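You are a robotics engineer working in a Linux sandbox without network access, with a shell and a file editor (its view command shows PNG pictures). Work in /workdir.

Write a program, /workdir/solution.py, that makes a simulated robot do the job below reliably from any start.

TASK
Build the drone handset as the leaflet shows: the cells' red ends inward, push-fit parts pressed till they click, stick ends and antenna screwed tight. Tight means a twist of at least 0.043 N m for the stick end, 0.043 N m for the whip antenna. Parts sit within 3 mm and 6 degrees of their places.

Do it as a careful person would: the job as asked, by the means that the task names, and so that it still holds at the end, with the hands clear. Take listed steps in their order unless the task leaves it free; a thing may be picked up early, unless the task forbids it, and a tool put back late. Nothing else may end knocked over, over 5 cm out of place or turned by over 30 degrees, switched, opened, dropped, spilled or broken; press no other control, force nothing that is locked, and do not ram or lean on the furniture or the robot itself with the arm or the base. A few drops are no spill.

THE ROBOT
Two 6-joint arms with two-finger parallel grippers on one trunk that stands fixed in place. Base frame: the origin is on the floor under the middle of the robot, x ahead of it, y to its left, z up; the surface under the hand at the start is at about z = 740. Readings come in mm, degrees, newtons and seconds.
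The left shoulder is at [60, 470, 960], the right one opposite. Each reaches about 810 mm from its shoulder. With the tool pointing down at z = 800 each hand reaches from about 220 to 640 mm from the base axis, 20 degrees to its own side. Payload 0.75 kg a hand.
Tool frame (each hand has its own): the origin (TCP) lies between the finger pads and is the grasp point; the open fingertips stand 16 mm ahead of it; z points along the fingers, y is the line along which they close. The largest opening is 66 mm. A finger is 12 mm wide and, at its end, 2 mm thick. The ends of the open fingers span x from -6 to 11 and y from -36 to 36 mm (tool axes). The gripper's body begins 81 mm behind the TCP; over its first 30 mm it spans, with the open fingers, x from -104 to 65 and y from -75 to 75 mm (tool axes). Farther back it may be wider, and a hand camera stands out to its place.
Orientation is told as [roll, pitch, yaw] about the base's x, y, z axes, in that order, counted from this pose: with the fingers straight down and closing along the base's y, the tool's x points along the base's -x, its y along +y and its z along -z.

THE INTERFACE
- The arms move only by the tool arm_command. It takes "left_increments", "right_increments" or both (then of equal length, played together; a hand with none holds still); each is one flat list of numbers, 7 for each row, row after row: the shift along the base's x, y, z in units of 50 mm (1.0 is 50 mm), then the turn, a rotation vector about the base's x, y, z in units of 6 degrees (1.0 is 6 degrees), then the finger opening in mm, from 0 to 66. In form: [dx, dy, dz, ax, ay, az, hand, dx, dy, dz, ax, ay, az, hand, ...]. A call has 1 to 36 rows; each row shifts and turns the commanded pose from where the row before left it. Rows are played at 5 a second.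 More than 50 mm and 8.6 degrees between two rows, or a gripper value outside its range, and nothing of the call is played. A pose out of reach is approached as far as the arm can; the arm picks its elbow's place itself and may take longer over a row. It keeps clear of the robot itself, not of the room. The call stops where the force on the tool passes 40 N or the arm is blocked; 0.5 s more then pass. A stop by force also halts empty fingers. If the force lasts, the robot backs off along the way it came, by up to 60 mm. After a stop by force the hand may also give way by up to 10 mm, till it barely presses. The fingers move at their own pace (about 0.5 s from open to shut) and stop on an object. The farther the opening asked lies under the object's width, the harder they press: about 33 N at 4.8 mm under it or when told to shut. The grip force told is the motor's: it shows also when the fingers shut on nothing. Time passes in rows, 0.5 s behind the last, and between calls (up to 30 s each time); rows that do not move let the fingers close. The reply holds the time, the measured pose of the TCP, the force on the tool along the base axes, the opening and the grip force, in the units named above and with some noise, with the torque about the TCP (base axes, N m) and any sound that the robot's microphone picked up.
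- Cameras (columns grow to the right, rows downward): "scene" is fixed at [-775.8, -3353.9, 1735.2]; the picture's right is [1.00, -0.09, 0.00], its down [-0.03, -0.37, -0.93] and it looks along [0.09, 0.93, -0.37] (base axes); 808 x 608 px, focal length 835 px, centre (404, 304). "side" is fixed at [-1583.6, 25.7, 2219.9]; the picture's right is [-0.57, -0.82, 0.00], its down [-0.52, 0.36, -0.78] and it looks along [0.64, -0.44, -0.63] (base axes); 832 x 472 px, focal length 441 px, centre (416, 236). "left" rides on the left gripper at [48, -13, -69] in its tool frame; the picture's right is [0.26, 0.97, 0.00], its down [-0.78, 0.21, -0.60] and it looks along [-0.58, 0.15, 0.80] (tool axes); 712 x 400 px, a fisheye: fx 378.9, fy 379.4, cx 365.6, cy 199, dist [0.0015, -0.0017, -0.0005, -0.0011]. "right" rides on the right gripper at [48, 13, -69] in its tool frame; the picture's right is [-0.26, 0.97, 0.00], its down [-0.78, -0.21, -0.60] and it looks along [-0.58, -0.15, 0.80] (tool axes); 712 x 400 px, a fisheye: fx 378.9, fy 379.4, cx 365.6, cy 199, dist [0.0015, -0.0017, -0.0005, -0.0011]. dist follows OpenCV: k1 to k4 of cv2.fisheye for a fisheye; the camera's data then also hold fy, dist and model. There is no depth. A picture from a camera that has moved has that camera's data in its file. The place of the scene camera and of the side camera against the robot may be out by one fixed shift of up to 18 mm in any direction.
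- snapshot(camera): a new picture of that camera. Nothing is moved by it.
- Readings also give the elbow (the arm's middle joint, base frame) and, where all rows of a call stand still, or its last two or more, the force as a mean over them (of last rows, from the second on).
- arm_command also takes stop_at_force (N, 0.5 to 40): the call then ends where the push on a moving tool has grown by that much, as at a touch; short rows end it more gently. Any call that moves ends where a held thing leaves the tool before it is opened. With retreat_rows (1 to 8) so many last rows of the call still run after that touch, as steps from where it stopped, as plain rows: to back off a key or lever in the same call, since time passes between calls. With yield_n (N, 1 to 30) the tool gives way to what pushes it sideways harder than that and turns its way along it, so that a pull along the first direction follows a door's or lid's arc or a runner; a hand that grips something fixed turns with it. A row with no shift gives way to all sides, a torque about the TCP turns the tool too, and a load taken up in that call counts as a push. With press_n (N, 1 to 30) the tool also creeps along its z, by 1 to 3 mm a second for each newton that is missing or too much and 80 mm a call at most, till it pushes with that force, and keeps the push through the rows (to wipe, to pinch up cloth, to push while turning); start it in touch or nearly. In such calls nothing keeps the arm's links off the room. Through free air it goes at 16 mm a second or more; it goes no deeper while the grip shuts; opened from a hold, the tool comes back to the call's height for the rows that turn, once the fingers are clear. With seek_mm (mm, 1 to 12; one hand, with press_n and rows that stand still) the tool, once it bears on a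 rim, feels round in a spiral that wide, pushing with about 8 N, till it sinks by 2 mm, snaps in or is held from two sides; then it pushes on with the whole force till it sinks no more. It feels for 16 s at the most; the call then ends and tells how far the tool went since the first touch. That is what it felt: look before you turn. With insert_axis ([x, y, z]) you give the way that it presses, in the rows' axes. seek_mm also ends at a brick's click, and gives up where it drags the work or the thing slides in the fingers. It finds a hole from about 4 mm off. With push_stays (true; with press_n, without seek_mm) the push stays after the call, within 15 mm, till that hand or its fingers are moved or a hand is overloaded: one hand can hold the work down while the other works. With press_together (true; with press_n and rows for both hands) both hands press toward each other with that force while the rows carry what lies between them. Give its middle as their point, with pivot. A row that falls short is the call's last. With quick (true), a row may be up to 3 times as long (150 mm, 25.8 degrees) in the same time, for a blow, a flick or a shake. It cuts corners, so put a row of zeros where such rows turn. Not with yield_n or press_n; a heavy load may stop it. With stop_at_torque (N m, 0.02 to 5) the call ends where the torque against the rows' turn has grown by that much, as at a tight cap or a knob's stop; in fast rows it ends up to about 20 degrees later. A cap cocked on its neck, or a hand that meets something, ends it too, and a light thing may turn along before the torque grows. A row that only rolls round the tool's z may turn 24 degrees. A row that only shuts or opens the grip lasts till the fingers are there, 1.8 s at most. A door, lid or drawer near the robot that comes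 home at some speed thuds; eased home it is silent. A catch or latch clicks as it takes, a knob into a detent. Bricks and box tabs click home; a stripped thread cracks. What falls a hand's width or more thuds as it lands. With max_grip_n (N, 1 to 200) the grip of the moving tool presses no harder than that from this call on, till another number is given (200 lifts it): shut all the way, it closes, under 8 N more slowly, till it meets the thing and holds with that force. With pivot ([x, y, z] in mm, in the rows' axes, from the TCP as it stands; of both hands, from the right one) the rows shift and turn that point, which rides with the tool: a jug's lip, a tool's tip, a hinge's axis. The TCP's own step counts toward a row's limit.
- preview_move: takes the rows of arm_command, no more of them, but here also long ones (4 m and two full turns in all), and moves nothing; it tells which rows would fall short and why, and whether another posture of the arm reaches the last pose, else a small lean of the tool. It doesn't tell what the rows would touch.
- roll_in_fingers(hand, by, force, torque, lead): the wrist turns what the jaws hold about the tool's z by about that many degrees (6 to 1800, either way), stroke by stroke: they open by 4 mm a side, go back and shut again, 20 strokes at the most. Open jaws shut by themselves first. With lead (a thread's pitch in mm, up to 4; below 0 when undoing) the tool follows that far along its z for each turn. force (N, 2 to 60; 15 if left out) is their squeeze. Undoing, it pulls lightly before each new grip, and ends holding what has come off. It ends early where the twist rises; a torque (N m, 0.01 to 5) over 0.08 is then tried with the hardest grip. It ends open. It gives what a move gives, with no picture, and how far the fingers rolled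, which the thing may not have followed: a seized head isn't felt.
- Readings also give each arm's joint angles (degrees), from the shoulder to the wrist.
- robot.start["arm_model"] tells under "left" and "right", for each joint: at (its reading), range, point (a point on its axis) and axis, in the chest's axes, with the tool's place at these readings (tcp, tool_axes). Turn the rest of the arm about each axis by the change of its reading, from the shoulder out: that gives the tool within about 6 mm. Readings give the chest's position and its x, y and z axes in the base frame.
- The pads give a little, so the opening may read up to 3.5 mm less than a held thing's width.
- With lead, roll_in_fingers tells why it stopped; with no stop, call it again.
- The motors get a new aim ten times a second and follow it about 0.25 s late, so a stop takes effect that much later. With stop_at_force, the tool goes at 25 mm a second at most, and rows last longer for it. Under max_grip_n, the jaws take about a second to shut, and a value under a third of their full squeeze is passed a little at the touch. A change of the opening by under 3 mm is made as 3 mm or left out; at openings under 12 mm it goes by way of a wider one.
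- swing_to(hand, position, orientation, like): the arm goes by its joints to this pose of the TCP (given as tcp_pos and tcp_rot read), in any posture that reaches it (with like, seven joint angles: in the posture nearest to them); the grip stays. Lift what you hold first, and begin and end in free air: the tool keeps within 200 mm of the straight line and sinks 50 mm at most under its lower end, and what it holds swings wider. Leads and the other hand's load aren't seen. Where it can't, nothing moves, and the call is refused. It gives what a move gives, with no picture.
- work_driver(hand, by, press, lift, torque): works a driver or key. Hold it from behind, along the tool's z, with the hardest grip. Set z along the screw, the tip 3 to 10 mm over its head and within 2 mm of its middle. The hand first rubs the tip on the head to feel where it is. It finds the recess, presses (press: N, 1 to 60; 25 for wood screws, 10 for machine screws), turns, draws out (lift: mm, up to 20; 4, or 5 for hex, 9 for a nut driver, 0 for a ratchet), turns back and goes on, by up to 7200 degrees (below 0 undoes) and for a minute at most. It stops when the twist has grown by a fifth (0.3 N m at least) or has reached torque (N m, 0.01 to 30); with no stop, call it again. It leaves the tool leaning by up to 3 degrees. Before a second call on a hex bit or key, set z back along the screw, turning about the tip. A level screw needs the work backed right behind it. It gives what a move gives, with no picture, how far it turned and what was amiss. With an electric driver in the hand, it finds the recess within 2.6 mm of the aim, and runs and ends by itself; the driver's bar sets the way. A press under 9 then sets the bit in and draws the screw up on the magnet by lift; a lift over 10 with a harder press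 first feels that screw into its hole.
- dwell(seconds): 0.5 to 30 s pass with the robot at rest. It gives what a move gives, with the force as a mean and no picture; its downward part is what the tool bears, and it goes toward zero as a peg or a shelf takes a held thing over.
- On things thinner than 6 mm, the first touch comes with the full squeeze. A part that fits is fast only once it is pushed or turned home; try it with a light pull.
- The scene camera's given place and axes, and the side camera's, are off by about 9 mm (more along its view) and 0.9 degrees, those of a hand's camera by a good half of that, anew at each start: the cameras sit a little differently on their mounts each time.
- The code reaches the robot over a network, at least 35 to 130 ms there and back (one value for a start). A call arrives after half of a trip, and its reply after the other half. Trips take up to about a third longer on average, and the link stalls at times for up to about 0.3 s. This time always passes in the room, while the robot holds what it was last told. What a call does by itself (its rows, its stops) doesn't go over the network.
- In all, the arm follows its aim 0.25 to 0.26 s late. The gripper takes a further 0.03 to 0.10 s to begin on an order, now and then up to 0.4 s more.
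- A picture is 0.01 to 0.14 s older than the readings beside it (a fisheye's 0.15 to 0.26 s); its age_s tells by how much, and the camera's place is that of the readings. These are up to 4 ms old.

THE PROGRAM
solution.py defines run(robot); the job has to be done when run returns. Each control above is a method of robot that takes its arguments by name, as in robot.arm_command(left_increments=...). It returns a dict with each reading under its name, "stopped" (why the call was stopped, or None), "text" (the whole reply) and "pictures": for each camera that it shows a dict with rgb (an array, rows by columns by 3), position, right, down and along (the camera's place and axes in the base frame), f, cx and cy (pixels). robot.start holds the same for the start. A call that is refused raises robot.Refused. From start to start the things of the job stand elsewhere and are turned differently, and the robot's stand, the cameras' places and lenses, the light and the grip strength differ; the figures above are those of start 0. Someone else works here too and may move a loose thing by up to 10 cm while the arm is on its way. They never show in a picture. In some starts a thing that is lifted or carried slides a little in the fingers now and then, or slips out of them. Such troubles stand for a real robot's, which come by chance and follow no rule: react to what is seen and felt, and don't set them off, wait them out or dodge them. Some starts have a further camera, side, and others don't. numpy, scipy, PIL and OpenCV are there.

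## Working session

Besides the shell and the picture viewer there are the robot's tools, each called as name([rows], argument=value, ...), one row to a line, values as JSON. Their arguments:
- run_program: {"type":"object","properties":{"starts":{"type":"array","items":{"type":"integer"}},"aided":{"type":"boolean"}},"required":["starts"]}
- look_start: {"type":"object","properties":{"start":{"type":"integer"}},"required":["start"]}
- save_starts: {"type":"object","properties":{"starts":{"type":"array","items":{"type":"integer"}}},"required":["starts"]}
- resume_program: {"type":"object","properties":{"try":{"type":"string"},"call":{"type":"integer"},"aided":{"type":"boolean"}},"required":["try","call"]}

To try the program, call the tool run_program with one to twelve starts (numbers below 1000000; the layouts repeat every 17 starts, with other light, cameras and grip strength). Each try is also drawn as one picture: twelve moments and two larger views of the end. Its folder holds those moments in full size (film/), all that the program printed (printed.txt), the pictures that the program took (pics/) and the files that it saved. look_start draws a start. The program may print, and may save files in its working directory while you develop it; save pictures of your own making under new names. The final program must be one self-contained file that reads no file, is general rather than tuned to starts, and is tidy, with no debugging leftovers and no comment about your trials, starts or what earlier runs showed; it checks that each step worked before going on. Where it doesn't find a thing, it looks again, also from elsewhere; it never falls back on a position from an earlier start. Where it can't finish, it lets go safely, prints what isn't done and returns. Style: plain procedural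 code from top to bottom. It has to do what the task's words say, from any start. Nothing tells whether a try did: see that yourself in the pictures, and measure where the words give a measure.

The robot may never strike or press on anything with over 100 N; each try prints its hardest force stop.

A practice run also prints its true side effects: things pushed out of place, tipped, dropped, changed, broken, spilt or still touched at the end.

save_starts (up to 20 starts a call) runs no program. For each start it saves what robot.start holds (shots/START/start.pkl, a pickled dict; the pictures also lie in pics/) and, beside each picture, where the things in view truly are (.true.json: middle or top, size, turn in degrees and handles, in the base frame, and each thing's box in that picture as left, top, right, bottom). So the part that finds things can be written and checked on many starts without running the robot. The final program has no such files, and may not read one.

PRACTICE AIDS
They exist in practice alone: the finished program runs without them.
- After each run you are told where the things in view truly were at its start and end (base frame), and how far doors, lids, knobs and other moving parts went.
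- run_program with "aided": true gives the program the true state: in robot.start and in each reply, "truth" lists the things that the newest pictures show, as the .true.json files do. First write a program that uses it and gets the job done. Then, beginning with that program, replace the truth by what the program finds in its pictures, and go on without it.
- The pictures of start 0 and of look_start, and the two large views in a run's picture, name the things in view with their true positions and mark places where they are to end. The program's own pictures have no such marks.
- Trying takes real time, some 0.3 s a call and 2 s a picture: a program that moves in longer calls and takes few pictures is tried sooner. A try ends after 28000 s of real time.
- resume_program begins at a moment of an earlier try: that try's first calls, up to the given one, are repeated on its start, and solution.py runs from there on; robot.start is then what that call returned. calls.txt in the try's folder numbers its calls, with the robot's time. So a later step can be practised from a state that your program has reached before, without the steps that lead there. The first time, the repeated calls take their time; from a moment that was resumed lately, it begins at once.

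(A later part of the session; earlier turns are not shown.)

```bash
cd /workdir && cat src/75_plan.py src/80_handle.py
```

```text
# ---------------------------------------------------------------- planning grips and places

MARGINS = ((7, 4, 0), (4.5, 2, 12), (3, 1, 30), (2, 0, 70))
TIP_CLEARANCE = 2.0


def room(heights):
    """A height map widened for each of MARGINS: (play beside each finger, widening, cost)."""
    return [widened(heights, grow) for _, grow, _ in MARGINS] + [widened(heights, 8)]


def play_for(maps, poses, width):
    """For each tool pose: the most play with which the open hand stands free, and its cost (infinite for none)."""
    play, cost = np.zeros(len(poses)), np.full(len(poses), np.inf)
    open_ = headroom(maps[-1], poses, BODY_POINTS) > 4
    for heights, (margin, _, price) in zip(maps, MARGINS):
        index = np.nonzero(open_ & (cost == np.inf))[0]
        index = index[headroom(heights, poses[index], finger_points(min(width + 2 * margin, OPEN))) > 0.3]
        play[index], cost[index] = margin, price
    return play, cost


def reach_cost(hand, poses):
    """Infinite for tool poses out of reach; growing toward the limits, and high where a step has failed before."""
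    degrees, millimetres = leeway(hand, poses)
    cost = 1.5 * np.maximum(0, 14 - degrees) + 4 * np.maximum(0, 28 - millimetres)
    for change in (inv(pose) @ poses for failed, pose in world.failures if failed == hand):
        cost += 50 * ((norm(change[:, :3, 3], axis=1) < 25) & (np.trace(change, axis1=1, axis2=2) > 3.85))
    return np.where((degrees > 1.5) & (millimetres > 0), cost, np.inf)


def standoff(pose, distance=42):
    """Where the hand waits and looks before it goes to this pose."""
    return pose @ frame(-distance * Z)


def upright(part):
    return part.pose[2, 2] > 0.97 and (part.flat or part.kind == "antenna")


def fitting_grips(kind):
    """The grips from straight above, in the part's frame, with their holds."""
    spec = KINDS[kind]
    aside = 0 if kind in ("stick end", "antenna") else 2.5
    tool = frame(aside * X, TOOL_DOWN)
    return [(frame((*hold.point[:2], spec.tip + 15), (heading(hold.axis) + side) * Z) @ tool, hold)
            for hold in spec.holds if not hold.cost for side in (90, -90)]


def seat_cost(goals, grip, width, maps):
    """How good a grip is for putting a part at each of these poses in the shell: play for the fingers and cost."""
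    poses = world.shell @ goals @ grip
    play, cost = play_for(maps, poses, width - 4.5)
    return np.maximum(play - 2.25, 0.5), cost + reach_cost("left", poses) + reach_cost("left", frame(45 * Z) @ poses)


def plan_fitting(part, seat):
    """The best grip of the left hand that takes a part as it stands right to its seat, or None."""
    if not upright(part):
        return None
    maps, plans = room(height_map(part)), []
    goals = np.array([seat.pose @ frame(rotation=yaw * Z) for yaw in np.arange(0, 360, 360 / (KINDS[part.kind].symmetry or 24))])
    for grip, hold in fitting_grips(part.kind):
        poses = np.array([part.pose @ grip, standoff(part.pose @ grip)])
        play, cost = play_for(maps, poses[:1], hold.width)
        cost = cost[0] + reach_cost("left", poses).sum() + 0.05 * abs(joints_for("left", poses[0])[5])
        if cost < np.inf:
            release, costs = seat_cost(goals, grip, hold.width, maps)
            costs = costs + 0.15 * np.abs(joints_for("left", world.shell @ goals @ grip)[:, 5])
            k = costs.argmin()
            plans.append(Record(hand="left", grip=grip, hold=hold, width=hold.width, play=play[0], cost=cost + costs[k],
                                goal=goals[k], release=release[k]))
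    return min((plan for plan in plans if plan.cost < np.inf), key=lambda plan: plan.cost, default=None)


def above_table(poses, width):
    """Tool poses raised, in the plane between the fingers, as far as the fingertips need; and how far that was."""
    low = (finger_points(min(width + 10, OPEN)) @ poses[:, 2, :3].T + poses[:, 2, 3]).min(0)
    climb = poses[:, 2, :3] * [1, 0, 1]
    shift = climb * (np.maximum(0, world.table + TIP_CLEARANCE - low) / (climb ** 2).sum(1))[:, None]
    raised = poses.copy()
    raised[:, :3, 3] += np.einsum("nij,nj->ni", poses[:, :3, :3], shift)
    return raised, shift


def carrying_grips(part, maps):
    """All grips by which either hand can take a part as it lies, the best first."""
    plans = []
    tilts = (-56, -49, -40, -30, -15, 0, 15, 30, 42)
    round_ = not KINDS[part.kind].symmetry and abs(part.pose[2, 2]) > 0.7
    for hold in KINDS[part.kind].holds:
        axis = part.pose[:3, :3] @ hold.axis
        if abs(axis[2]) > (0.6 if KINDS[part.kind].symmetry or hold.cost or round_ else 0.1):
            continue
        for skew in (0,) if round_ or hold.width > 40 else (0, -15, 15, -30, 30, -42, 42):
            width = (hold.width + 14 * abs(np.sin(np.radians(skew)))) / np.cos(np.radians(skew))
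            ways = np.array(list(itertools.product((90, -90), (0,) if round_ else (0, -12, 12, -24, 24), tilts)))
            poses = np.tile(np.eye(4), (len(ways), 1, 1))
            poses[:, :3, :3] = (turn((heading(axis) + skew + ways[:, :1]) * Z) @ TOOL_DOWN
                                @ turn(ways[:, 1:2] * X) @ turn(ways[:, 2:] * Y))
            poses[:, :3, 3] = apply(part.pose, hold.point) - poses[:, :3, :3] @ [3.5, 0, 10]
            poses, shift = above_table(poses, width)
            costs = hold.cost + 1.3 * abs(skew) + np.abs(ways[:, 1:]) @ [2, 0.15] + 8 * (ways[:, 2] > 0)
            costs = np.where((shift[:, 2] > -4) & (np.abs(shift[:, 0]) < 5.5), costs, np.inf)
            for hand in HANDS:
                total = costs + reach_cost(hand, poses) + reach_cost(hand, standoff(poses))
                index = np.nonzero(total < np.inf)[0]
                play, cost = play_for(maps, poses[index], width)
                cost += np.maximum(play_for(maps, standoff(poses[index], 20), width)[1] - 100, 0)
                plans += [Record(hand=hand, grip=inv(part.pose) @ poses[k], hold=hold, width=width, play=own,
                                 cost=total[k] + extra)
                          for k, own, extra in zip(index, play, cost) if extra < np.inf]
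    return sorted(plans, key=lambda plan: plan.cost)


def squared(grip, hold):
    """What a grip becomes when the closing fingers turn the part square between them."""
    axis = hold.axis * np.sign(hold.axis @ grip[:3, 1])
    rotation = unit(np.cross(grip[:3, 1], axis)) * angle(grip[:3, 1], axis)
    grip = frame(hold.point, rotation) @ frame(-hold.point) @ grip
    return shifted(grip, axis * (axis @ (hold.point - grip[:3, 3])))


def raising_grip(kind, up):
    """The slanting grip, in the part's frame, that stands it up again when this side of it points up."""
    return frame(KINDS[kind].middle, np.array([Z, np.cross(-up, Z), -up]).T) @ frame(rotation=-49 * Y) @ frame((-6, 0, -12))


def work_left(kind, poses):
    """A measure of the handling that a part would still need at each of these poses before it can be fitted."""
    middles = poses[:, :3, :3] @ KINDS[kind].middle + poses[:, :3, 3]
    distance = norm((middles - shoulder("left"))[:, :2], axis=1)
    if poses[0, 2, 2] < -0.9:
        return 450 + 0.3 * distance
    if poses[0, 2, 2] > 0.9:
        ready = np.min([reach_cost("left", standoff(poses @ grip)) for grip, _ in fitting_grips(kind)[:2]], axis=0)
        return np.minimum(ready + 0.15 * np.maximum(0, distance - 480), 150 + 0.3 * distance)
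    grips = poses @ raising_grip(kind, poses[0, 2, :3])
    return np.minimum(150 + reach_cost("left", grips) + reach_cost("left", standoff(grips)), 300 + 0.3 * distance)


def plan_place(part, hand, grip, width, maps, spots):
    """The best place for a part that is held by this grip: its pose there and the cost, or None."""
    up = upper_side(part.pose)
    ups = [up] + ([Z] if up[2] == 0 else [X, -X, Y, -Y] if up[2] < 0 else [])
    spots = spots[norm(spots[:, :2] - shoulder(hand)[:2], axis=1) < 740]
    choices = []
    for up in ups:
        resting = laid_down(part.kind, part.pose, up)
        resting = frame(-apply(resting, KINDS[part.kind].middle) * [1, 1, 0]) @ resting
        poses = np.array([frame(rotation=yaw * Z) @ resting for yaw in range(0, 360, 15)])
        if headroom(np.zeros(MAP_SIZE), poses[:1] @ grip, BODY_POINTS)[0] < 4:
            continue
        poses = np.repeat(poses[None], len(spots), 0)
        poses[:, :, :2, 3] += spots[:, None, :2]
        poses = poses.reshape(-1, 4, 4)
        costs = reach_cost(hand, poses @ grip) + np.repeat(spots[:, 2], 24)
        poses, costs = poses[costs < np.inf], costs[costs < np.inf]
        if not len(poses):
            continue
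        costs += work_left(part.kind, poses) + reach_cost(hand, standoff(poses @ grip, 35))
        costs += 0.04 * norm(poses[:, :2, 3] - part.pose[:2, 3], axis=1) + 0.04 * np.abs(joints_for(hand, poses @ grip)[:, 3:]).sum(1)
        order = np.argsort(costs)[:min(3000, np.isfinite(costs).sum())]
        for first in range(0, len(order), 150):
            index = order[first:first + 150]
            free = headroom(maps[-1], poses[index], some_points(part.kind)) > -0.5
            for coming in [grip] + ([raising_grip(part.kind, up)] if up[2] == 0 else []):
                free &= headroom(maps[-1], standoff(poses[index] @ coming, 30), BODY_POINTS) > 4
                free &= headroom(maps[-1], poses[index] @ coming, BODY_POINTS) > 4
                free &= headroom(maps[0], frame(2 * Z) @ poses[index] @ coming, finger_points(min(width + 12, OPEN))) > 0
            if free.any():
                choices.append((poses[index[free][0]], costs[index[free][0]]))
                break
    return min(choices, key=lambda choice: choice[1], default=None)


def free_spots(part, heights):
    """Places on the table with room for a part, each as x, y and the cost of its neighbours being near."""
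    distance = cv2.distanceTransform((heights < 3).astype(np.uint8), cv2.DIST_L2, 5)
    extent = np.abs(MODELS[part.kind].points - KINDS[part.kind].middle)[:, :2].max(0)
    step = 25 if part.kind == "front shell" else 16
    spots = np.array(list(itertools.product(range(300, 690, step), range(-200, 620, step))))
    around = distance[tuple((spots - MAP_ORIGIN).T)]
    cost = 2.5 * np.maximum(0, (0 if part.kind == "front shell" else extent.max()) + 30 - around)
    for earlier in part.places:
        cost += 200 * (norm(spots - earlier[:2], axis=1) < 50)
    return np.c_[spots, cost][around > (extent.min() * 0.6 if part.kind == "front shell" else extent.min() + 14)]


def table_map(part):
    """The height map for putting a part down, with the ground that is to stay clear filled in."""
    heights = height_map(part)
    heights[:268 - MAP_ORIGIN[0]] = 5
    for pose in world.reserved:
        stamp(heights, [box(0, 0, 200, 156, 0, 5, GREY)], pose)
    return heights


def plan_carrying(part):
    """The grip from which a part can be put down so that least is left to do, or None."""
    heights = table_map(part)
    maps, spots, best, seen = room(heights), free_spots(part, heights), None, set()
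    for plan in carrying_grips(part, room(height_map(part))):
        kind_of_grip = (plan.hand, *np.round(7 * plan.grip[2, :3]), round(7 * (part.pose @ plan.grip)[2, 0]))
        if best and plan.cost > best.cost:
            break
        if kind_of_grip not in seen:
            seen.add(kind_of_grip)
            place = plan_place(part, plan.hand, squared(plan.grip, plan.hold), plan.hold.width, maps, spots)
            if place and (not best or plan.cost + place[1] < best.cost):
                best = Record(**{**vars(plan), "cost": plan.cost + place[1]}, place=place[0])
    return best


# ---------------------------------------------------------------- taking and putting down

def find_bore(part, view):
    """Turns a stick end's pose end for end if a close view shows its dark bore to be at the other end."""
    in_camera, ring = inv(camera_pose(view)) @ part.pose, np.c_[circle(np.arange(0, 360, 30)), np.zeros(12)]
    for height, outward in ((0, -1), (19.9, 1)):
        if outward * unit(inv(in_camera)[:3, 3] - height * Z)[2] > 0.3:
            pixels = project(apply(in_camera, np.array([ring, 4.6 * ring]) + height * Z))
            inner, outer = sample(view.image, pixels)[..., 0].mean(1)
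            if (inner < 0.78 * outer) == (outward > 0):
                part.pose = part.pose @ frame(19.9 * Z, 180 * X)


def look_closely(hand, part):
    """Takes the pose of a part anew from a picture made just before it is gripped."""
    view = take_view(hand)
    camera, spec = camera_pose(view), KINDS[part.kind]
    standing_round = not spec.symmetry and abs(part.pose[2, 2]) > 0.7
    guesses = [turned(part, yaw) for yaw in ((0,) if standing_round else (0, -9, 9))]
    if part.kind == "main board":
        guesses.append(turned(part, 180))
    if part.flat or upright(part):
        prior = spread((0.7, 0.7, 0.1 if standing_round else 10), (8, 8, 1), part.pose)
    else:
        prior = spread(8, (6, 6, 3), part.pose)
    fits = [search(view, MODELS[part.kind], [inv(camera) @ guess], 9, prior, 2.5, 2, (8, 4, 2.5)) for guess in guesses]
    found = max(fits, key=lambda found: found.score)
    merit = found.score * hue_match(view, part.kind, found.in_camera)
    debug("close", part, view, found, merit, untwist(inv(part.pose) @ camera @ found.in_camera))
    if merit < 0.3 and found.score < 0.5:
        raise Trouble("the %s is not where it was" % part.kind)
    part.pose = camera @ found.in_camera
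    if part.kind == "stick end":
        find_bore(part, view)
    if part.flat:
        part.pose = laid_down(part.kind, part.pose, upper_side(part.pose))


def fit_held(view, part, firm, **scene):
    """Takes the pose of a held part anew; `firm` is the prior for one that has not slid in the fingers."""
    mount, model = arms[view.hand].mount, MODELS[part.kind]
    held = inv(mount) @ part.in_hand
    found = fit(view, model, held, firm, (7, 4, 2.5), **scene)
    starts = [inv(mount) @ shifted(part.in_hand, shift) for shift in (-3 * Z, 0 * Z, 3 * Z, 7 * Z, 4 * X, -4 * X)]
    slid = [fit(view, model, start, spread((1, 5, 2), (2, 0.5, 2), part.in_hand), (7, 4, 2.5), **scene) for start in starts]
    found = max([found] + slid, key=lambda each: each.score + 0.17 * (each is found))
    if found.score > 0.3:
        part.in_hand = mount @ found.in_camera
    return found


def pick(part, planner):
    """Grips a part in the way that the planner chooses, after a close look, and lifts it; gives the plan."""
    for _ in range(3):
        plan, before = planner(part), part.pose
        if not plan:
            raise Trouble("there is no way to grip the %s" % part.kind)
        hand = plan.hand
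        travel(hand, standoff(part.pose @ plan.grip), OPEN)
        look_closely(hand, part)
        change = untwist(inv(before) @ part.pose)
        if norm(change[:3]) < 12 and norm(apply(before, KINDS[part.kind].middle) - middle_of(part)) < 7:
            break
    else:
        raise Trouble("the %s was not seen twice in the same place" % part.kind)
    arm = arms[hand]
    goal = above_table((part.pose @ plan.grip)[None], plan.width)[0][0]
    near = standoff(goal, 13)
    move(hand, near, gap=plan.width + 2 * plan.play, speed=15)
    settle(hand, near, (min(1.5, 0.3 * plan.play), 3))
    move(hand, goal, speed=7, pause=1)
    settle(hand, goal, (2.5, 1.2), tries=2)
    if norm((tool_pose(hand) - goal)[:3, 3]) > 5:
        raise Trouble("the fingers did not get round the %s" % part.kind)
    move(hand, gap=0, pause=3)
    debug("gripped", None, untwist(inv(goal) @ tool_pose(hand)), arm.gap, plan.width)
    if not plan.hold.width - 4 < arm.gap < plan.width + 4:
        move(hand, gap=plan.width + 2 * plan.play, pause=3)
        raise Trouble("the fingers did not close on the %s" % part.kind)
    part.in_hand = inv(squared(inv(part.pose) @ tool_pose(hand), plan.hold))
    arm.holding = part
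    if not move(hand, lifted(hand, tool_pose(hand), 30), speed=12):
        raise Trouble("the %s could not be lifted" % part.kind)
    view, before = take_view(hand), part.in_hand
    found = fit_held(view, part, spread((0.7, 0.7, 2), (1.5, 0.5, 0.6), part.in_hand))
    debug("hand", part, view, found, untwist(part.in_hand @ inv(before)))
    return plan


def press(hand, force, rows):
    """Pushes down with this force for so many rows."""
    send(hand, [[0] * 6 + [arms[hand].opening]] * rows, press_n=force, insert_axis=[0.0, 0.0, -1.0])
    slacken(hand)


def let_go(hand, play):
    """Opens the fingers a little and draws them off the part."""
    arm = arms[hand]
    part, arm.holding = arm.holding, None
    part.pose = tool_pose(hand) @ part.in_hand
    if arm.opening < arm.gap - 2:
        move(hand, gap=arm.gap + 2 * play + 2.2, pause=2)
    away = standoff(tool_pose(hand), 32)
    move(hand, away if reachable(hand, away) else lifted(hand, tool_pose(hand), 32), speed=12, pause=0)


def put_down(hand):
    """Sets the held part on the table where least is left to do with it."""
    arm = arms[hand]
    part = arm.holding
    part.pose = tool_pose(hand) @ part.in_hand
    heights = table_map(part)
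    place = plan_place(part, hand, inv(part.in_hand), arm.gap, room(heights), free_spots(part, heights))
    if not place:
        raise Trouble("there is no room for the %s" % part.kind)
    goal = place[0] @ inv(part.in_hand)
    travel(hand, shifted(goal, 14 * Z))
    move(hand, shifted(goal, 2 * Z), speed=8, pause=0)
    for _ in range(4):
        height = tool_pose(hand)[2, 3]
        press(hand, 3, 4)
        if height - tool_pose(hand)[2, 3] < 2:
            break
    debug("placed", None, untwist(inv(place[0]) @ tool_pose(hand) @ part.in_hand))
    let_go(hand, 5.5)
    part.pose = laid_down(part.kind, part.pose, upper_side(place[0]))
    part.flat = True
    part.places.append(middle_of(part))


def carry(part):
    """Brings a part a step nearer to being ready for fitting."""
    put_down(pick(part, plan_carrying).hand)
```

```bash
cd /workdir && cat src/82_fit.py src/85_shell.py src/90_main.py
```

```text
# ---------------------------------------------------------------- fitting

def handset_solids():
    fitted = [part for part in world.parts if part.seat is not None]
    return SOLIDS["back shell"] + [solid for part in fitted for solid in moved(SOLIDS[part.kind], part.seat)]


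def sight_handset(view, spans=(5, 18)):
    """Takes the pose of the handset from a view of the left hand, searching wider and wider; gives the fit or None."""
    arm, camera, model = arms["left"], camera_pose(view), make_model(handset_solids(), 2)
    hidden = ~view.free
    if arm.holding:
        hidden = hidden | silhouette(SOLIDS[arm.holding.kind], inv(arm.mount) @ arm.holding.in_hand, 3)
    for span in spans:
        turns = sorted(np.arange(-(span // 5), span // 5 + 1) * 3, key=abs)[:25]
        found = search(view, model, [inv(camera) @ world.shell @ frame(rotation=yaw * Z) for yaw in turns], span,
                       spread((0.7, 0.7, 2), (4, 4, 1.5)), 3 + span / 40, 1 + span // 8, (10, 6, 4, 2.5), hidden=hidden)
        debug("handset", None, span, found.score, found.length, untwist(inv(world.shell) @ camera @ found.in_camera))
        if found.score > (0.3 if span == spans[-1] else 0.4) and found.length > 100:
            world.shell = camera @ found.in_camera
            return found
    return None


def locate_handset():
    """Looks at the handset from above, if need be from farther off and from other sides, and takes its pose anew."""
    target = world.shell[:3, 3] + 10 * Z
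    for nearest, swing, spans in ((230, 0, (18,)), (330, 0, (60,)), (330, 35, (120,)), (330, -35, (120,))):
        poses = [looking("left", target, distance, heading(target - shoulder("left")) + swing, 62 - less)
                 for less in (0, 12) for distance in range(nearest, 420, 20)]
        for pose in [pose for pose in poses if reachable("left", pose, 3)][:1]:
            travel("left", pose, None if arms["left"].holding else OPEN)
            if sight_handset(take_view("left"), spans):
                world.shell = frame((*world.shell[:2, 3], world.table), heading(world.shell[:, 0]) * Z)
                return
    raise Trouble("the handset was not found")


def look_at_work():
    """Takes the poses of the handset and of the part in the left hand from one picture; tells whether it could."""
    arm, view = arms["left"], take_view("left")
    part, before = arm.holding, arm.holding.in_hand
    if part.kind != "front shell" and not sight_handset(view):
        return False
    others = moved(handset_solids(), inv(tool_pose("left") @ part.in_hand) @ world.shell)
    found = fit_held(view, part, spread((0.3, 0.3, 1), (0.8, 0.3, 0.3), part.in_hand), others=others)
    debug("work", part, view, found, untwist(part.in_hand @ inv(before)))
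    return True


def misfit(goal):
    """The pose of the held part, as rotation vector and shift, against its goal in the back shell."""
    return untwist(inv(world.shell @ goal) @ tool_pose("left") @ arms["left"].holding.in_hand)


def line_up(seat, goal):
    """Brings the held part over its seat, turned as it has to be; gives the force that a free descent reads."""
    part = arms["left"].holding
    tallest = max(solid.starts[:, 2].max() for solid in handset_solids())
    hover = goal @ frame(seat.hover * Z)
    high = goal @ frame(max(seat.hover + 10, tallest + 6 - goal[2, 3]) * Z)
    for _ in range(3):
        travel("left", world.shell @ high @ inv(part.in_hand))
        if look_at_work():
            break
        locate_handset()
    else:
        raise Trouble("the handset was not recognised")
    if not reachable("left", world.shell @ goal @ inv(part.in_hand)):
        raise Trouble("the place of the %s is out of reach" % part.kind)
    if norm(misfit(high)[3:5]) > 4:
        move("left", world.shell @ high @ inv(part.in_hand), speed=8, pause=0)
    move("left", world.shell @ hover @ inv(part.in_hand), speed=8)
    free_force = arms["left"].force[2]
    size = norm(MODELS[part.kind].points[:, :2], axis=1).max() if KINDS[part.kind].symmetry else 1
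    look_at_work()
    for _ in range(3):
        error = misfit(hover)
        debug("hover", None, error)
        if abs(error[2]) < max(0.25, np.degrees(0.25 / size)) and norm(error[:2]) < 1.5:
            break
        move("left", world.shell @ hover @ inv(part.in_hand), speed=8)
    return free_force


def enter(seat, goal, free_force):
    """Lowers the held part onto its seat, and slides it about there under a light push till it sinks in."""
    arm, clicks = arms["left"], world.clicks
    part = arm.holding
    ring = [radius * np.r_[point, 0] for radius, count in ((0.8, 6), (1.6, 9))
            for point in circle(np.arange(count) * 720 / count + 20 * radius)]
    offsets = [np.zeros(3)] * 4 + [offset for offset in ring for _ in range(2)]
    touches = 0
    for step in range(25 + len(offsets)):
        error = misfit(goal)
        gap, aside, load = error[5] - seat.rim, norm(error[3:5]), arm.force[2] - free_force
        debug("enter", None, error, round(gap, 1), round(load, 1), touches)
        if gap < -min(2.0, 0.5 * seat.rim) or world.clicks > clicks:
            return True
        if touches >= len(offsets):
            break
        if touches == 2 and gap > 1.5 and part.kind != "front shell":
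            sight = apply(part.in_hand, KINDS[part.kind].middle) - arm.mount[:3, 3]
            part.in_hand = shifted(part.in_hand, sight * gap / sight[2])
            debug("slid", None, gap)
        if touches % 8 == 4:
            look_at_work()
        toward = (world.shell @ goal)[:3, :3] @ ((offsets[touches] - misfit(goal)[3:]) * [1, 1, 0])
        if load > (-1 if touches else 2):
            touches += 1
            moved_on = nudge("left", toward, part.in_hand[:3, 3], np.clip((3 - load) / 3, -2, 1))
        else:
            down = 2 if gap > 3.5 else 1.2 if aside < 0.5 or gap < 0.5 or step > 14 else 0.4
            moved_on = nudge("left", toward - down * Z, part.in_hand[:3, 3], None)
        if not moved_on:
            break
    return False


def press_home(seat, goal, clicks):
    """Presses the held part into its seat, harder and harder where it has to click."""
    for force in (6, 13, 19, 23) if seat.joint == "clicks" else (6,):
        for _ in range(3):
            height = tool_pose("left")[2, 3]
            press("left", force, 6)
            debug("pressed", None, force, world.clicks - clicks, misfit(goal))
            if world.clicks > clicks or height - tool_pose("left")[2, 3] < 3:
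                break
        if world.clicks > clicks:
            break
    press("left", 1, 4)


def screw_tight(seat, goal):
    pass


def fit_part(part, seat):
    """Takes a part, puts it into its seat and drives it home."""
    if part.kind == "front shell":
        plan = plan_fitting(part, seat)
        travel("left", world.shell @ plan.goal @ frame(seat.hover * Z + 5 * Z) @ plan.grip, OPEN)
        if not sight_handset(take_view("left")):
            locate_handset()
    plan = pick(part, lambda part: plan_fitting(part, seat))
    debug("checkpoint", None, "held", plan)
    insert(seat, plan)


def insert(seat, plan):
    part, clicks = arms["left"].holding, world.clicks
    if not any(enter(seat, plan.goal, line_up(seat, plan.goal)) for _ in range(2)):
        raise Trouble("the %s did not go into its place" % part.kind)
    press_home(seat, plan.goal, clicks)
    debug("home", None, world.clicks - clicks, misfit(plan.goal))
    if seat.joint == "screws":
        screw_tight(seat, plan.goal)
    let_go("left", plan.release)
    part.seat = plan.goal
    move("left", gap=OPEN)
    view = take_view("left")
    sight_handset(view)
    found = fit(view, MODELS[part.kind], inv(camera_pose(view)) @ world.shell @ part.seat, spread(2, (0.5, 0.5, 3)), (7, 4, 2.5))
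    debug("done", part, view, found, untwist(inv(world.shell @ part.seat) @ camera_pose(view) @ found.in_camera))


# ---------------------------------------------------------------- bringing the back shell within reach

def shell_way(shift):
    """Poses of the back shell along a straight shift over the table."""
    return [shifted(world.shell, share * shift) for share in np.linspace(0, 1, int(norm(shift) / 15) + 2)]


def in_the_way(shift):
    """The parts that the back shell, or the fingers that draw it, would meet on this shift."""
    if norm(shift) < 1:
        return []
    frames = inv(np.array(shell_way(shift)))
    return [part for part in world.parts
            if (np.abs(placed(frames @ part.pose, some_points(part.kind))[..., :2]) < [102, 77]).all(2).any()]


def plan_shell():
    """The shift of the back shell that brings all seats under the left hand and leaves least to clear away."""
    outline_points = np.array([(x, y, 0) for x in range(-95, 96, 10) for y in range(-72, 73, 12)], float)
    choices = []
    for shift in np.array(list(itertools.product(range(-150, 31, 10), range(-20, 301, 10), [0]))):
        place = world.shell[:3, 3] + shift
        distance = norm((place - shoulder("left"))[:2])
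        if 380 < distance < 490 and place[0] > 365:
            cost = max(0, distance - 445) + 0.3 * max(0, 250 - place[1]) + 0.1 * norm(shift) + 20 * (norm(shift) > 0)
            cost += sum(130 if part.kind == "front shell" else 60 for part in in_the_way(shift))
            cost += 1000 * (headroom(world.clutter, np.array(shell_way(shift)[1:]), outline_points).min() < -6)
            choices.append((cost, shift))
    return min(choices, key=lambda choice: choice[0])[1]


def draw_shell(shift):
    """Takes the back shell by its wall and slides it over the table."""
    maps = room(height_map())
    grips = [frame((x, y, 24), yaw * Z) @ frame(rotation=TOOL_DOWN) @ frame(rotation=tilt * Y) @ frame(-4 * X)
             for x, y, yaws in ((-90.45, 0, (90, -90)), (90.45, 0, (90, -90)), (0, -68.65, (0, 180)))
             for yaw in yaws for tilt in (0, -15, -30)]
    costs = [reach_cost("left", np.array([standoff(world.shell @ grip), world.shell @ grip, shifted(world.shell @ grip, shift)])).sum()
             + 0.5 * angle(grip[:3, 2], -Z) - 10 * unit(shift) @ unit(world.shell[:3, :3] @ grip[:3, 3])
             + 100 * (headroom(maps[1], (world.shell @ grip)[None], finger_points(18))[0] < 0) for grip in grips]
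    grip = grips[np.argmin(costs)]
    travel("left", standoff(world.shell @ grip), 18)
    move("left", standoff(world.shell @ grip, 14), speed=15)
    settle("left", standoff(world.shell @ grip, 14), (1.5, 3))
    move("left", world.shell @ grip, speed=8)
    move("left", gap=0, pause=3)
    held = inv(tool_pose("left")) @ world.shell
    move("left", *[pose @ inv(held) for pose in shell_way(shift)[1:]], speed=17)
    world.shell = tool_pose("left") @ held
    move("left", gap=18, pause=2)
    move("left", lifted("left", tool_pose("left"), 35), speed=15, pause=0)


def bring_shell():
    """Clears the way for the back shell and draws it to where the left hand reaches all of it."""
    shift = plan_shell()
    if norm(shift) > 0:
        world.reserved = shell_way(shift)
        for part in in_the_way(shift):
            attempt(carry, part)
        world.reserved = []
        locate_handset()
        draw_shell(shift)
    locate_handset()


# ---------------------------------------------------------------- the job

def take_stock(views):
    find_parts(views)
    map_clutter(views)


def search_table():
    """Looks over the whole table again, from other places than before."""
    world.rounds += 1
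    shift = (0, 25, -25, 12, -12)[world.rounds % 5]
    take_stock(look_round("right", shift) + look_round("left", shift))


def free_hands():
    """Sets down whatever the hands still hold, and lifts them."""
    for hand, arm in arms.items():
        if arm.holding and arm.gap > 2:
            move(hand, lifted(hand, tool_pose(hand), 30), speed=12)
            put_down(hand)
        if arm.holding:
            arm.holding.pose, arm.holding = tool_pose(hand) @ arm.holding.in_hand, None


def recover(part):
    """Forgets where a part was taken to be, and looks for it."""
    free_hands()
    world.parts = [other for other in world.parts if other is not part]
    wanted = missing(part.kind)
    take_stock(look_about(middle_of(part)))
    if missing(part.kind) == wanted:
        search_table()


def attempt(step, part, *more):
    """Does a step with a part; tells whether it worked, and finds the part anew if not."""
    try:
        step(part, *more)
        return True
    except Trouble as trouble:
        print("Trying again:", trouble)
        debug("TROUBLE", None, trouble)
        world.failures.append(world.goal)
        recover(part)
        return False


def loose(kind=None):
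    return [part for part in world.parts if part.seat is None and kind in (None, part.kind)]


def unstack():
    """Moves the parts that lie on other things to the bare table, and looks at what was under them."""
    for _ in range(8):
        resting = [part for part in loose() if not part.flat and not upright(part) and plan_carrying(part)]
        if not resting:
            return
        part = max(resting, key=lambda part: middle_of(part)[2])
        place = middle_of(part)
        if attempt(carry, part) and any(map(missing, KINDS)):
            take_stock(look_about(place))


def fill(seat):
    """Gets a part of the right kind ready and fits it into this seat."""
    for _ in range(6):
        plans = [(plan_fitting(part, seat), part) for part in loose(seat.kind)]
        ready = [(plan.cost, part) for plan, part in plans if plan]
        if ready:
            if attempt(fit_part, min(ready, key=lambda entry: entry[0])[1], seat):
                return
            continue
        plans = [(plan_carrying(part), part) for part in loose(seat.kind)]
        movable = [(plan.cost, part) for plan, part in plans if plan]
        if movable:
            attempt(carry, min(movable, key=lambda entry: entry[0])[1])
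        else:
            search_table()
    raise Trouble("the %s could not be fitted" % seat.kind)


def get_ready():
    """Calibrates the arms and finds everything on the table."""
    for hand in HANDS:
        find_mount(hand)
    for shift in (0, 25, -25):
        views = look_round("right", shift) + look_round("left", shift)
        sighting = find_shell(views)
        if sighting:
            break
    else:
        raise Trouble("the back shell was not found")
    sightings = [sighting]
    adjust(sightings)
    for hand in HANDS:
        calibrate(hand, sightings)
    debug("views", None, views)
    take_stock(views)
```

```bash
cd /workdir && cat dev/harness.py dev/screw1.py dev/cp.py tr ts mont; ls runs | tail -20; df -h /workdir | tail -1
```

```text
import os;os.environ["OMP_NUM_THREADS"]="1";os.environ["OPENBLAS_NUM_THREADS"]="1"
import sys,glob,pickle,time,types,traceback,re
import numpy as np,cv2
cv2.setNumThreads(1)
np.set_printoptions(precision=2,suppress=True,linewidth=200)
def source(): return ''.join(open(f).read() for f in sorted(glob.glob('/workdir/src/*.py')))
def load(text=None):
    m=types.ModuleType('main');sys.modules['main']=m;exec(compile(text or source(),'main.py','exec'),m.__dict__);return m
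class Spy:
    def __init__(s,robot,n=0):
        s.robot=robot;s.start=robot.start;s.Refused=robot.Refused;s.n=n;s.f=open('trace.txt','w',buffering=1);s.truth={};s.spent={};s.log=[];s.cap=3000;s.t0=time.time();s.note(robot.start);s.last=robot.start
    def note(s,r):
        if r.get('truth'): s.truth=r['truth']
    def say(s,*a): print(f'[{s.n}]',*a,file=s.f)
    def __getattr__(s,name):
        def call(**kw):
            if time.time()-s.t0>s.cap: raise RuntimeError('time cap')
            t=time.time();r=getattr(s.robot,name)(**kw);s.spent[name]=s.spent.get(name,0)+time.time()-t;s.n+=1;s.note(r)
            if name=='snapshot': s.rgb=r['pictures'][kw['camera']]['rgb'];return r
            s.log.append((s.n,name,kw,{k:v for k,v in r.items() if k not in('pictures','truth')}))
            s.last=r;h=kw.get('hand') or ('right' if 'right_increments' in kw else 'left')
            extra=[l for l in r['text'].split('\n') if not re.match(r'(time|left_|right_|chest|left joints|right joints)',l)]
            rows=len(kw.get(h+'_increments',[]))//7
            s.say(' ',name[:4],h[0],rows,{k:v for k,v in kw.items() if 'incr' not in k and k!='hand'} or '',r[h+'_tcp_pos'],r[h+'_tcp_rot'],'F',r.get(h+'_mean force',r[h+'_ft_force']),'g',r[h+'_finger_gap'],r[h+'_grip_force'],'t',r['time'],r['stopped'] or '',' / '.join(extra))
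            return r
        return call
def overlay(m,view,model,pose,name,label='',crop=True,im=None,**scene):
    e=m.outline(view,model,pose,**scene);s=2
    if im is None: im=cv2.resize((255*np.clip(view.image[...,::-1],0,1)**.8).astype(np.uint8),None,fx=s,fy=s,interpolation=cv2.INTER_CUBIC)
    if len(e.points):
        u=(m.project(m.apply(pose,e.points))+.5)*s-.5
        for p,n in zip(u,e.across):
            t=np.array([n[1],-n[0]])*.7;cv2.line(im,tuple(((p-t)*16).astype(int)),tuple(((p+t)*16).astype(int)),(255,0,255),1,cv2.LINE_AA,4)
    if name is None: return im
    im=im[::-1,::-1].copy();cv2.putText(im,label,(5,20),0,.7,(0,255,255),2);cv2.imwrite(name,im,[1,88])
def pack(v):
    d=dict(vars(v));d.pop('hues',None);d['image']=(np.clip(v.image,0,1.59)*160).round().astype(np.uint8);return d
def unpack(m,d):
    v=m.Record(**d);v.image=d['image'].astype(np.float32)/160;v.hues=m.hues(cv2.GaussianBlur(v.image,(0,0),.8));return v
def instrument(m,spy,keep=True):
    os.makedirs('views',exist_ok=True);take=m.take_view
    def take_view(hand):
        v=take(hand);v.n=spy.n
        if keep: pickle.dump(dict(view=pack(v),arms=m.arms,table=m.world.table,shell=getattr(m.world,'shell',None),truth=spy.truth),open(f'views/{spy.n:04d}.pkl','wb'))
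        return v
    m.take_view=take_view
def checkpoint(m,spy,name):
    w={k:v for k,v in vars(m.world).items() if k not in('robot','reading')}
    pickle.dump(dict(n=spy.n,world=w,arms=m.arms),open(f'cp_{name}.pkl','wb'));spy.say('CHECKPOINT',name)
def restore(m,robot,path):
    d=pickle.load(open(path,'rb'));spy=Spy(robot,d['n']);vars(m.world).update(d['world']);m.arms.update(d['arms']);m.world.robot=spy;vars(m.world).setdefault('clicks',0);m.note(robot.start)
    for a in m.arms.values(): a.holding=getattr(a,'holding',None)
    for k,v in dict(clutter=None,parts=[],reserved=[],rounds=0,clicks=0,failures=[],goal=None).items(): vars(m.world).setdefault(k,v)
    return spy
def extra(m,spy,path):
    m.m=m;m.spy=spy;m.overlay=overlay;m.truth_of=truth_of;exec(compile(open(path).read(),path,'exec'),m.__dict__)
def plot(grid,name,w=370,h=240):
    rows=[]
    for row in grid:
        ims=[]
        for x,Ys in row:
            im=np.full((h,w,3),255,np.uint8);Ys=np.array(Ys,float).reshape(len(x),-1);lo,hi=Ys.min(),Ys.max()+1e-9;x=np.array(x,float)
            for y,c in zip(Ys.T,((0,0,220),(0,160,0),(220,0,0),(0,0,0))):
                p=np.c_[40+(x-x.min())/np.ptp(x)*(w-50),h-15-(y-lo)/(hi-lo)*(h-25)].astype(np.int32);cv2.polylines(im,[p],False,c,1,cv2.LINE_AA)
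                for q in p: cv2.circle(im,tuple(q),2,c,-1)
            for t,p in ((f'{hi:.2f}',(0,12)),(f'{lo:.2f}',(0,h-15)),(f'{x.min():.2f}',(40,h-2)),(f'{x.max():.2f}',(w-45,h-2))): cv2.putText(im,t,p,0,.4,(0,0,0))
            ims.append(im)
        rows.append(np.hstack(ims))
    cv2.imwrite(name,np.vstack(rows))
def debugging(m,spy):
    os.makedirs('dbg',exist_ok=True)
    def fmt(a): return np.round(a,1) if isinstance(a,np.ndarray) else round(a,2) if isinstance(a,float) else a
    def debug(tag,part,*a):
        if part is not None:
            view,found,*a=a;im=None
            if a and isinstance(a[0],tuple):
                (model,shell,hidden),*a=a;im=overlay(m,view,model,shell.in_camera,None,hidden=hidden);a=[shell.score,*a]
            overlay(m,view,m.MODELS[part.kind],found.in_camera,f'dbg/{spy.n:04d}_{tag}.jpg',f'{spy.n} {part.kind} {found.score:.2f}',im=im);a=[part.kind,found.score,*a]
        if tag=='views': pickle.dump([pack(v) for v in a[0]],open('survey.pkl','wb'));checkpoint(m,spy,'cal');return
        if tag=='checkpoint': m.world.plan=a[1];checkpoint(m,spy,f'{a[0]}{sum(p.seat is not None for p in m.world.parts)}');return
        if tag in('work','hand','close','done'): a=[*a,'TRUE',truth_of(m,spy,part)]
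        spy.say('#',tag,*map(fmt,a))
    m.debug=debug
def truth_of(m,spy,part):
    T=[t for t in (spy.truth or []) if t['name'].endswith(part.kind) and 'centre' in t]
    h=[h for h,a in m.arms.items() if a.holding is part];c=(m.tool_pose(h[0])@part.in_hand)[:3,3] if h else part.pose[:3,3]
    if not T: return ''
    t=min(T,key=lambda t:np.linalg.norm(np.array(t['centre'])-c));return ' '.join(str(int(v)) for v in (*t['centre'][:2],t['foot_top_z'][0],t['yaw'],t['tilt']))
def drive(robot,resume=None,upto=19,hook=None,skip=True):
    """resume: 'NNN_startS/name' of a checkpoint"""
    m=load();t0=time.time()
    if resume:
        run,name=resume.split('/');spy=restore(m,robot,f'/workdir/runs/{run}/cp_{name}.pkl')
    else: spy=Spy(robot);name='';m.begin(spy)
    instrument(m,spy);debugging(m,spy)
    if hook: hook(m,spy)
    try:
        if not name: m.get_ready()
        if name=='cal': m.take_stock([unpack(m,d) for d in pickle.load(open(f'/workdir/runs/{run}/survey.pkl','rb'))[:27]])
        if name in('','cal'):
            spy.say('# parts',[(p.kind,round(float(p.merit),2),p.flat) for p in m.world.parts if p.merit<.5 or not p.flat],'missing',[k for k in m.KINDS if m.missing(k)]);checkpoint(m,spy,'stock')
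        if name in('','cal','stock'): m.unstack();m.bring_shell();checkpoint(m,spy,'shell')
        first=sum(p.seat is not None for p in m.world.parts)
        for k in (range(first,upto) if isinstance(upto,int) else upto):
            spy.say('# SEAT',k,m.SEATS[k].kind,'real',round(time.time()-t0))
            try:
                if name.startswith('held') and m.arms['left'].holding: m.insert(m.SEATS[k],m.world.plan)
                else: m.fill(m.SEATS[k])
            except m.Trouble as e:
                if not skip: raise
                spy.say('# SKIPPED',e);print('SKIPPED',e)
            checkpoint(m,spy,f'done{k}')
        if hasattr(m,'finish') and upto==19: m.finish()
    except Exception as e:
        spy.say('# END',repr(e));spy.say(traceback.format_exc()[-900:]);print('END',repr(e))
    pickle.dump(spy.log,open('log.pkl','wb'))
    print({k:round(v) for k,v in spy.spent.items()},'calls',spy.n,'sim',spy.last['time'],'real',round(time.time()-t0),'fitted',sum(p.seat is not None for p in m.world.parts))
def st(r): return f"z {r['left_tcp_pos'][2]} q6 {r['left_joint angles'][6]} M {r['left_moment']} F {r.get('left_mean force',r['left_ft_force'])} g {r['left_finger_gap']} {r['left_grip_force']}"
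def roll(deg,**kw):
    arm=arms['left'];n=int(np.ceil(abs(deg)/22));ax=forward('left',arm.aim)[:3,2]
    r=send('left',[[0,0,0,*(ax*deg/n/6),arm.opening]]*n,**kw);arm.aim=arm.aim+[0,0,0,0,0,deg];slacken('left');return r
def screw_tight(seat,goal):
    arm=arms['left'];part=arm.holding
    def look():
        v=take_view('left');overlay(m,v,MODELS[part.kind],inv(arm.mount)@part.in_hand,f'dbg/{spy.n:04d}_screw.jpg',str(spy.n));spy.say('# S true',truth_of(m,spy,part),misfit(goal))
    look();hard=0
    for stroke in range(9):
        width=arm.gap
        move('left',gap=width+8,pause=2);r=roll(-140-arm.joints[5]);spy.say('# S back',st(r))
        move('left',gap=0,pause=3);press('left',4,3)
        for k in range(6):
            r=roll(44,press_n=4,insert_axis=[0.,0.,-1.]);spy.say('# S',stroke,k,st(r),r['stopped'] or '', 'CRACK' if 'crack' in r['text'] else '')
        look()
        if abs(r['left_moment'][2])>.16: hard+=1
        if hard>=2: break
    press('left',1,3)
import sys;sys.path.insert(0,'/workdir/dev')
from harness import *
m=load();globals().update({k:v for k,v in vars(m).items() if not k.startswith('__')})
def cp(name):
    run,name=name.split('/');d=pickle.load(open(f'/workdir/runs/{run}/cp_{name}.pkl','rb'));vars(world).update(d['world']);arms.update(d['arms'])
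    vars(world).setdefault('failures',[])
def get(run,n):
    d=pickle.load(open(f'runs/{run}/views/{n:04d}.pkl','rb'));arms.update(d['arms']);world.table=d['table'];world.shell=d['shell'];return unpack(m,d['view']),d
#!/bin/bash
# usage: tr RUN [from] [to]
f=$(ls -d /workdir/runs/$1* | head -1)/trace.txt
awk -v a=${2:-0} -v b=${3:-99999} '{n=$1; gsub(/[\[\]]/,"",n); if (n+0>=a && n+0<=b) print}' $f | sed -e 's/ arm_//' -e 's/stops so far: [0-9]*, the hardest at [0-9]* N//' -e 's/, /,/g' -e 's/  */ /g' | cut -c1-${W:-230}
#!/bin/bash
# summary of a trace
W=400 ./tr "$@" | grep -E "#|CHECK|click|crack|thud|stopped|roll" | grep -vE "# (enter|hover) |CHECKPOINT (held|done)" | sed -E -e "s/ [lr] [0-9]+ .* t [0-9.]+ / >> /" -e 's/\[ /[/g' -e 's/(\.) / /g' -e 's/-0 /0 /g' | cut -c1-${C:-170}
#!/usr/bin/env python3
# mont RUN cols scale n n n ...  (crop around the middle with C=1)
import sys,glob,cv2,numpy as np,os
run,cols,sc=sys.argv[1],int(sys.argv[2]),float(sys.argv[3]);ims=[]
for n in sys.argv[4:]:
    r=run
    if ':' in n: r,n=n.split(':')
    im=cv2.imread(sorted(glob.glob(f'/workdir/runs/{r}*/dbg/{int(n):04d}_*'))[0])
    if os.environ.get('C'):
        w,h=map(int,os.environ['C'].split('x'));lab=im[:28,:w].copy();y=min(800-h,500-h//2);im=im[y:y+h,690-w//2:690+w//2].copy();im[:28]=lab
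    ims.append(cv2.resize(im,None,fx=sc,fy=sc,interpolation=cv2.INTER_AREA))
while len(ims)%cols: ims.append(ims[0]*0)
cv2.imwrite('/tmp/m.jpg',np.vstack([np.hstack(ims[k:k+cols]) for k in range(0,len(ims),cols)]),[1,90])
017_start7
018_start7
019_start7
020_start7
021_start7
022_start7
023_start1
023_start16
023_start2
023_start5
023_start7
023_start8
024_start7
025_start7
026_start7
027_start2
027_start7
028_start7
029_start7
030_start7
/dev/vda        252G  6.0G   76G   8% /
```

```bash
cd /workdir && ls runs/030_start7 runs/029_start7 | head -40; ./ts 030 | tail -90
```

```text
runs/029_start7:
calls.txt
cp_done0.pkl
cp_done11.pkl
cp_done12.pkl
cp_done6.pkl
cp_held0.pkl
cp_held1.pkl
cp_held2.pkl
cp_held3.pkl
dbg
film
film.png
log.pkl
pics
printed.txt
solution.py
trace.txt
views

runs/030_start7:
calls.txt
cp_done0.pkl
cp_done11.pkl
cp_done12.pkl
cp_done16.pkl
cp_done18.pkl
cp_done6.pkl
cp_held0.pkl
cp_held1.pkl
cp_held2.pkl
cp_held3.pkl
cp_held4.pkl
cp_held5.pkl
dbg
film
film.png
log.pkl
pics
printed.txt
[394] # gripped [0 -0.2 0.3 -0.2 0.1 0.1] 10.5 10.9
[396] # hand antenna 0.59 [0.2 -0.2 -0.5 -1 0.7 0.1] TRUE 
[399] # placed [0 -0.1 -0.2 -0.3 0.3 3.6]
[404] # close antenna 0.52 0.47 [-0.2 0.7 0 -0.1 1.8 1.2] TRUE 
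[408] # gripped [0.1 -0.5 0 -0.1 -0.5 0.8] 10.5 10.9
[410] # hand antenna 0.5 [0 0.9 0 1.6 0 -0.4] TRUE 
[412] # handset 5 0.08 1141.55 [-0.1 0.2 0 0.4 -0.5 0.9]
[412] # handset 18 0.1 899.87 [-0.4 0.3 -1.7 20.9 -19.8 0.2]
[414] # handset 18 0.14 427.22 [0.3 -0.3 -2.8 20.1 5.2 1.1]
[416] # handset 60 0.21 71.26 [0 0 -3.9 23.8 8.5 0.5]
[418] # handset 120 0.25 252.4 [-0.1 -0.2 -36.3 11.3 -12.9 -0.2]
[420] # handset 120 0.25 81.67 [-0.1 0 36 24.5 -9.1 0 ]
[420] # TROUBLE the handset was not found
[424] # placed [-0.2 -0.3 0 -1.2 -1.4 0.7]
[434] # close antenna 0.55 0.55 [0 0.8 0 -0.2 -0.1 1.2] TRUE 394 295 740 -91 0
[437] # gripped [0.1 0 -0.2 1.1 -0.3 1.1] 10.5 10.9
[439] # hand antenna 0.65 [-0.1 0 0 0.8 -0.2 -2.9] TRUE 
[441] # handset 5 0.08 1151.01 [-0.4 0.3 2.5 5.1 -2.7 -1.7]
[441] # handset 18 0.08 1151.96 [-0.4 -0.2 5.3 17.5 -5.7 -2 ]
[443] # handset 18 0.12 593.54 [0.2 -0.2 -9.4 19.6 -9.8 -1.2]
[445] # handset 60 0.29 31.35 [0 0 -15.4 29.7 1.7 0.3]
[447] # handset 120 0.28 192.16 [-0.1 0 -36.8 11.9 -12.1 0.1]
[449] # handset 120 0.27 38.39 [0 -0.1 36.7 33.7 -20.7 0.1]
[449] # TROUBLE the handset was not found
[453] # placed [0.2 -0.1 0 0.4 -0.5 2.6]
[463] # close antenna 0.59 0.59 [-0.2 0.8 0 0.7 -0.8 0.8] TRUE 397 295 740 -93 0
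[466] # gripped [-0.2 -0.3 -0.5 -1 0.8 0.5] 10.5 10.9
[468] # hand antenna 0.56 [-0.2 1.1 0 0.8 -0.1 -0.6] TRUE 
[470] # handset 5 0.08 1002.43 [-0.2 0.6 1.3 3.4 -2.6 0.5]
[470] # handset 18 0.1 994.82 [-1.1 0.6 4.1 19.4 -5.7 -1.8]
[472] # handset 18 0.13 600.05 [0.3 -0.4 7 17.6 -0.1 -0.2]
[474] # handset 60 0.23 40.7 [0 0 -18.2 32.2 -1.3 0.2]
[476] # handset 120 0.27 170.75 [-0.1 0.1 -37.7 12.4 -11.7 0.1]
[478] # handset 120 0.23 110.04 [0 0.3 37.3 26.7 -11.1 -0.5]
[478] # TROUBLE the handset was not found
[482] # placed [-0.1 -0.1 -0.4 0.2 -0.8 0.5]
[492] # close antenna 0.54 0.54 [-0.3 0.7 0 0.1 -0.5 1.1] TRUE 397 295 740 -103 0
[499] # gripped [-0.2 1.1 -0.2 -3.1 0.4 -0.8] 10.5 10.9
[501] # hand antenna 0.53 [-0.3 0.1 0 -0.6 -0.2 -0.1] TRUE 
[503] # handset 5 0.08 1070.98 [0.2 -0.4 0.8 0.2 -0.1 -0.1]
[503] # handset 18 0.11 749.5 [-0.1 0.1 10.7 11 -17.8 -0.6]
[505] # handset 18 0.13 629.68 [0.1 -0.2 -3.1 18.9 -9 1.1]
[507] # handset 60 0.23 107.13 [0.2 0 -8.5 25.1 13.9 0.9]
[509] # handset 120 0.25 207.71 [0 0.1 -36.7 11.4 -12.5 0.2]
[511] # handset 120 0.21 117.28 [-0.1 -0.1 35.3 24 -8.2 0.3]
[511] # TROUBLE the handset was not found
[516] # placed [-0.4 -0.5 0.1 1.7 -1.2 -0.4]
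[526] # close antenna 0.53 0.53 [0 0.8 0 0.2 -0.2 1 ] TRUE 397 295 740 -103 0
[529] # gripped [-0.3 -0.1 -0.2 -0.7 0.3 1.1] 10.5 10.9
[531] # hand antenna 0.6 [0.1 0.9 0 -0.7 0.1 -0.6] TRUE 
[533] # handset 5 0.09 1081.86 [-0.4 -0.1 2.1 2.6 -2.7 -0.7]
[533] # handset 18 0.09 817.09 [-0.2 0.1 10 10.5 -17.1 0.3]
[535] # handset 18 0.14 490.66 [0.3 0.1 -5.2 19.2 -0.3 -0.8]
[537] # handset 60 0.29 41.13 [0 0 -15.3 29.3 2.4 0.3]
[539] # handset 120 0.27 178.01 [0 0.1 -37.9 12.7 -11.4 0.1]
[541] # handset 120 0.21 86.21 [0.1 0 35.7 24.5 -9.9 0.3]
[541] # TROUBLE the handset was not found
[545] # placed [0.2 0.1 0 -1.3 -1.2 0.5]
[553] # SKIPPED the antenna could not be fitted
[553] # SEAT 7 switch real 950
[556] # close switch 0.53 0.51 [0.1 -12.1 -2.3 2.5 -0.2 -2.9] TRUE 543 -161 735 -180 109
[558] # close switch 0.4 0.38 [-3 -1.5 3.1 1.4 -1.2 1.3] TRUE 543 -161 735 -180 109
[562] # gripped [0.1 -0.2 0.1 -1.6 1.1 -0.8] 4.8 6.2
[564] # hand switch 0.23 [0 0 0 0 0 0.] TRUE 543 -161 742 -39 50
[565] >> stopped in row 6 (right hand): the held thing left the tool; the commanded pose is now the measured one stopped in row 6 (right hand): the held thing left the to
[565] # TROUBLE the arm was stopped on its way
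[574] # close switch 0.66 0.53 [0.9 0.1 0 0.7 -1.9 -3.8] TRUE 552 -22 740 -49 90
[579] # gripped [0.2 0.6 0.3 -1.8 1.5 0 ] 12.9 17.93
[581] # hand switch 0.44 [0.2 0.1 1.3 0 0.5 -0.6] TRUE 556 -19 767 -63 88
[585] # placed [-0.1 0 -0.1 -1.1 0.3 -5.1]
[589] # close switch 0.43 0.43 [0.1 0.2 1.5 2.1 -0.3 -0.1] TRUE 316 216 740 -94 0
[596] # gripped [-0.9 1 -0.2 -3.1 -0.4 -1.5] 12.9 13.7
[598] # hand switch 0.52 [0.2 -0.1 -0.4 -0.1 0.1 0 ] TRUE 315 216 770 -94 0
[600] # handset 5 0.08 1486.18 [-0.2 0.4 0.2 2.2 -1.4 0.3]
[600] # handset 18 0.09 1445.64 [0.1 -0.7 9.2 17.8 17.2 0.2]
[602] # handset 18 0.12 678.8 [0 -0.2 -9 19.7 -8.9 -1.2]
[604] # handset 60 0.15 329.09 [-0.1 0.2 -9.1 26.5 19.7 0 ]
[606] # handset 120 0.16 262.79 [-0.2 0.1 -1.1 25.5 20.2 -0.2]
[608] # handset 120 0.17 315.99 [-0.1 -0.1 27.6 31.4 6.5 0.1]
[608] # TROUBLE the handset was not found
[612] # placed [0 0 0 1.4 -0.1 -0.4]
[622] # close switch 0.35 0.35 [0.1 0.3 -1.4 0.2 0.1 0.1] TRUE 347 296 740 -120 0
[626] # gripped [-0.1 0.6 0.5 -1.9 0.1 -0.4] 12.9 13.7
[628] # hand switch 0.46 [-0.4 -0.1 -0.1 0.3 -0.2 0.1] TRUE 348 296 769 -120 0
[630] # handset 5 0.07 1473.1 [0 -0.2 -3.1 6.9 -0.1 0.3]
[630] # handset 18 0.09 1469.64 [0.3 0 -6.4 16 0.9 0 ]
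[632] # handset 18 0.13 643.56 [-0.5 0.3 0 19.6 1.6 -0.7]
[634] # handset 60 0.17 360.08 [-0.2 0.6 25.2 29.3 6.1 0.2]
[636] # handset 120 0.17 369.81 [-0.3 0 -33.3 7.3 -13 -0.4]
[637] # END RuntimeError('time cap')
```

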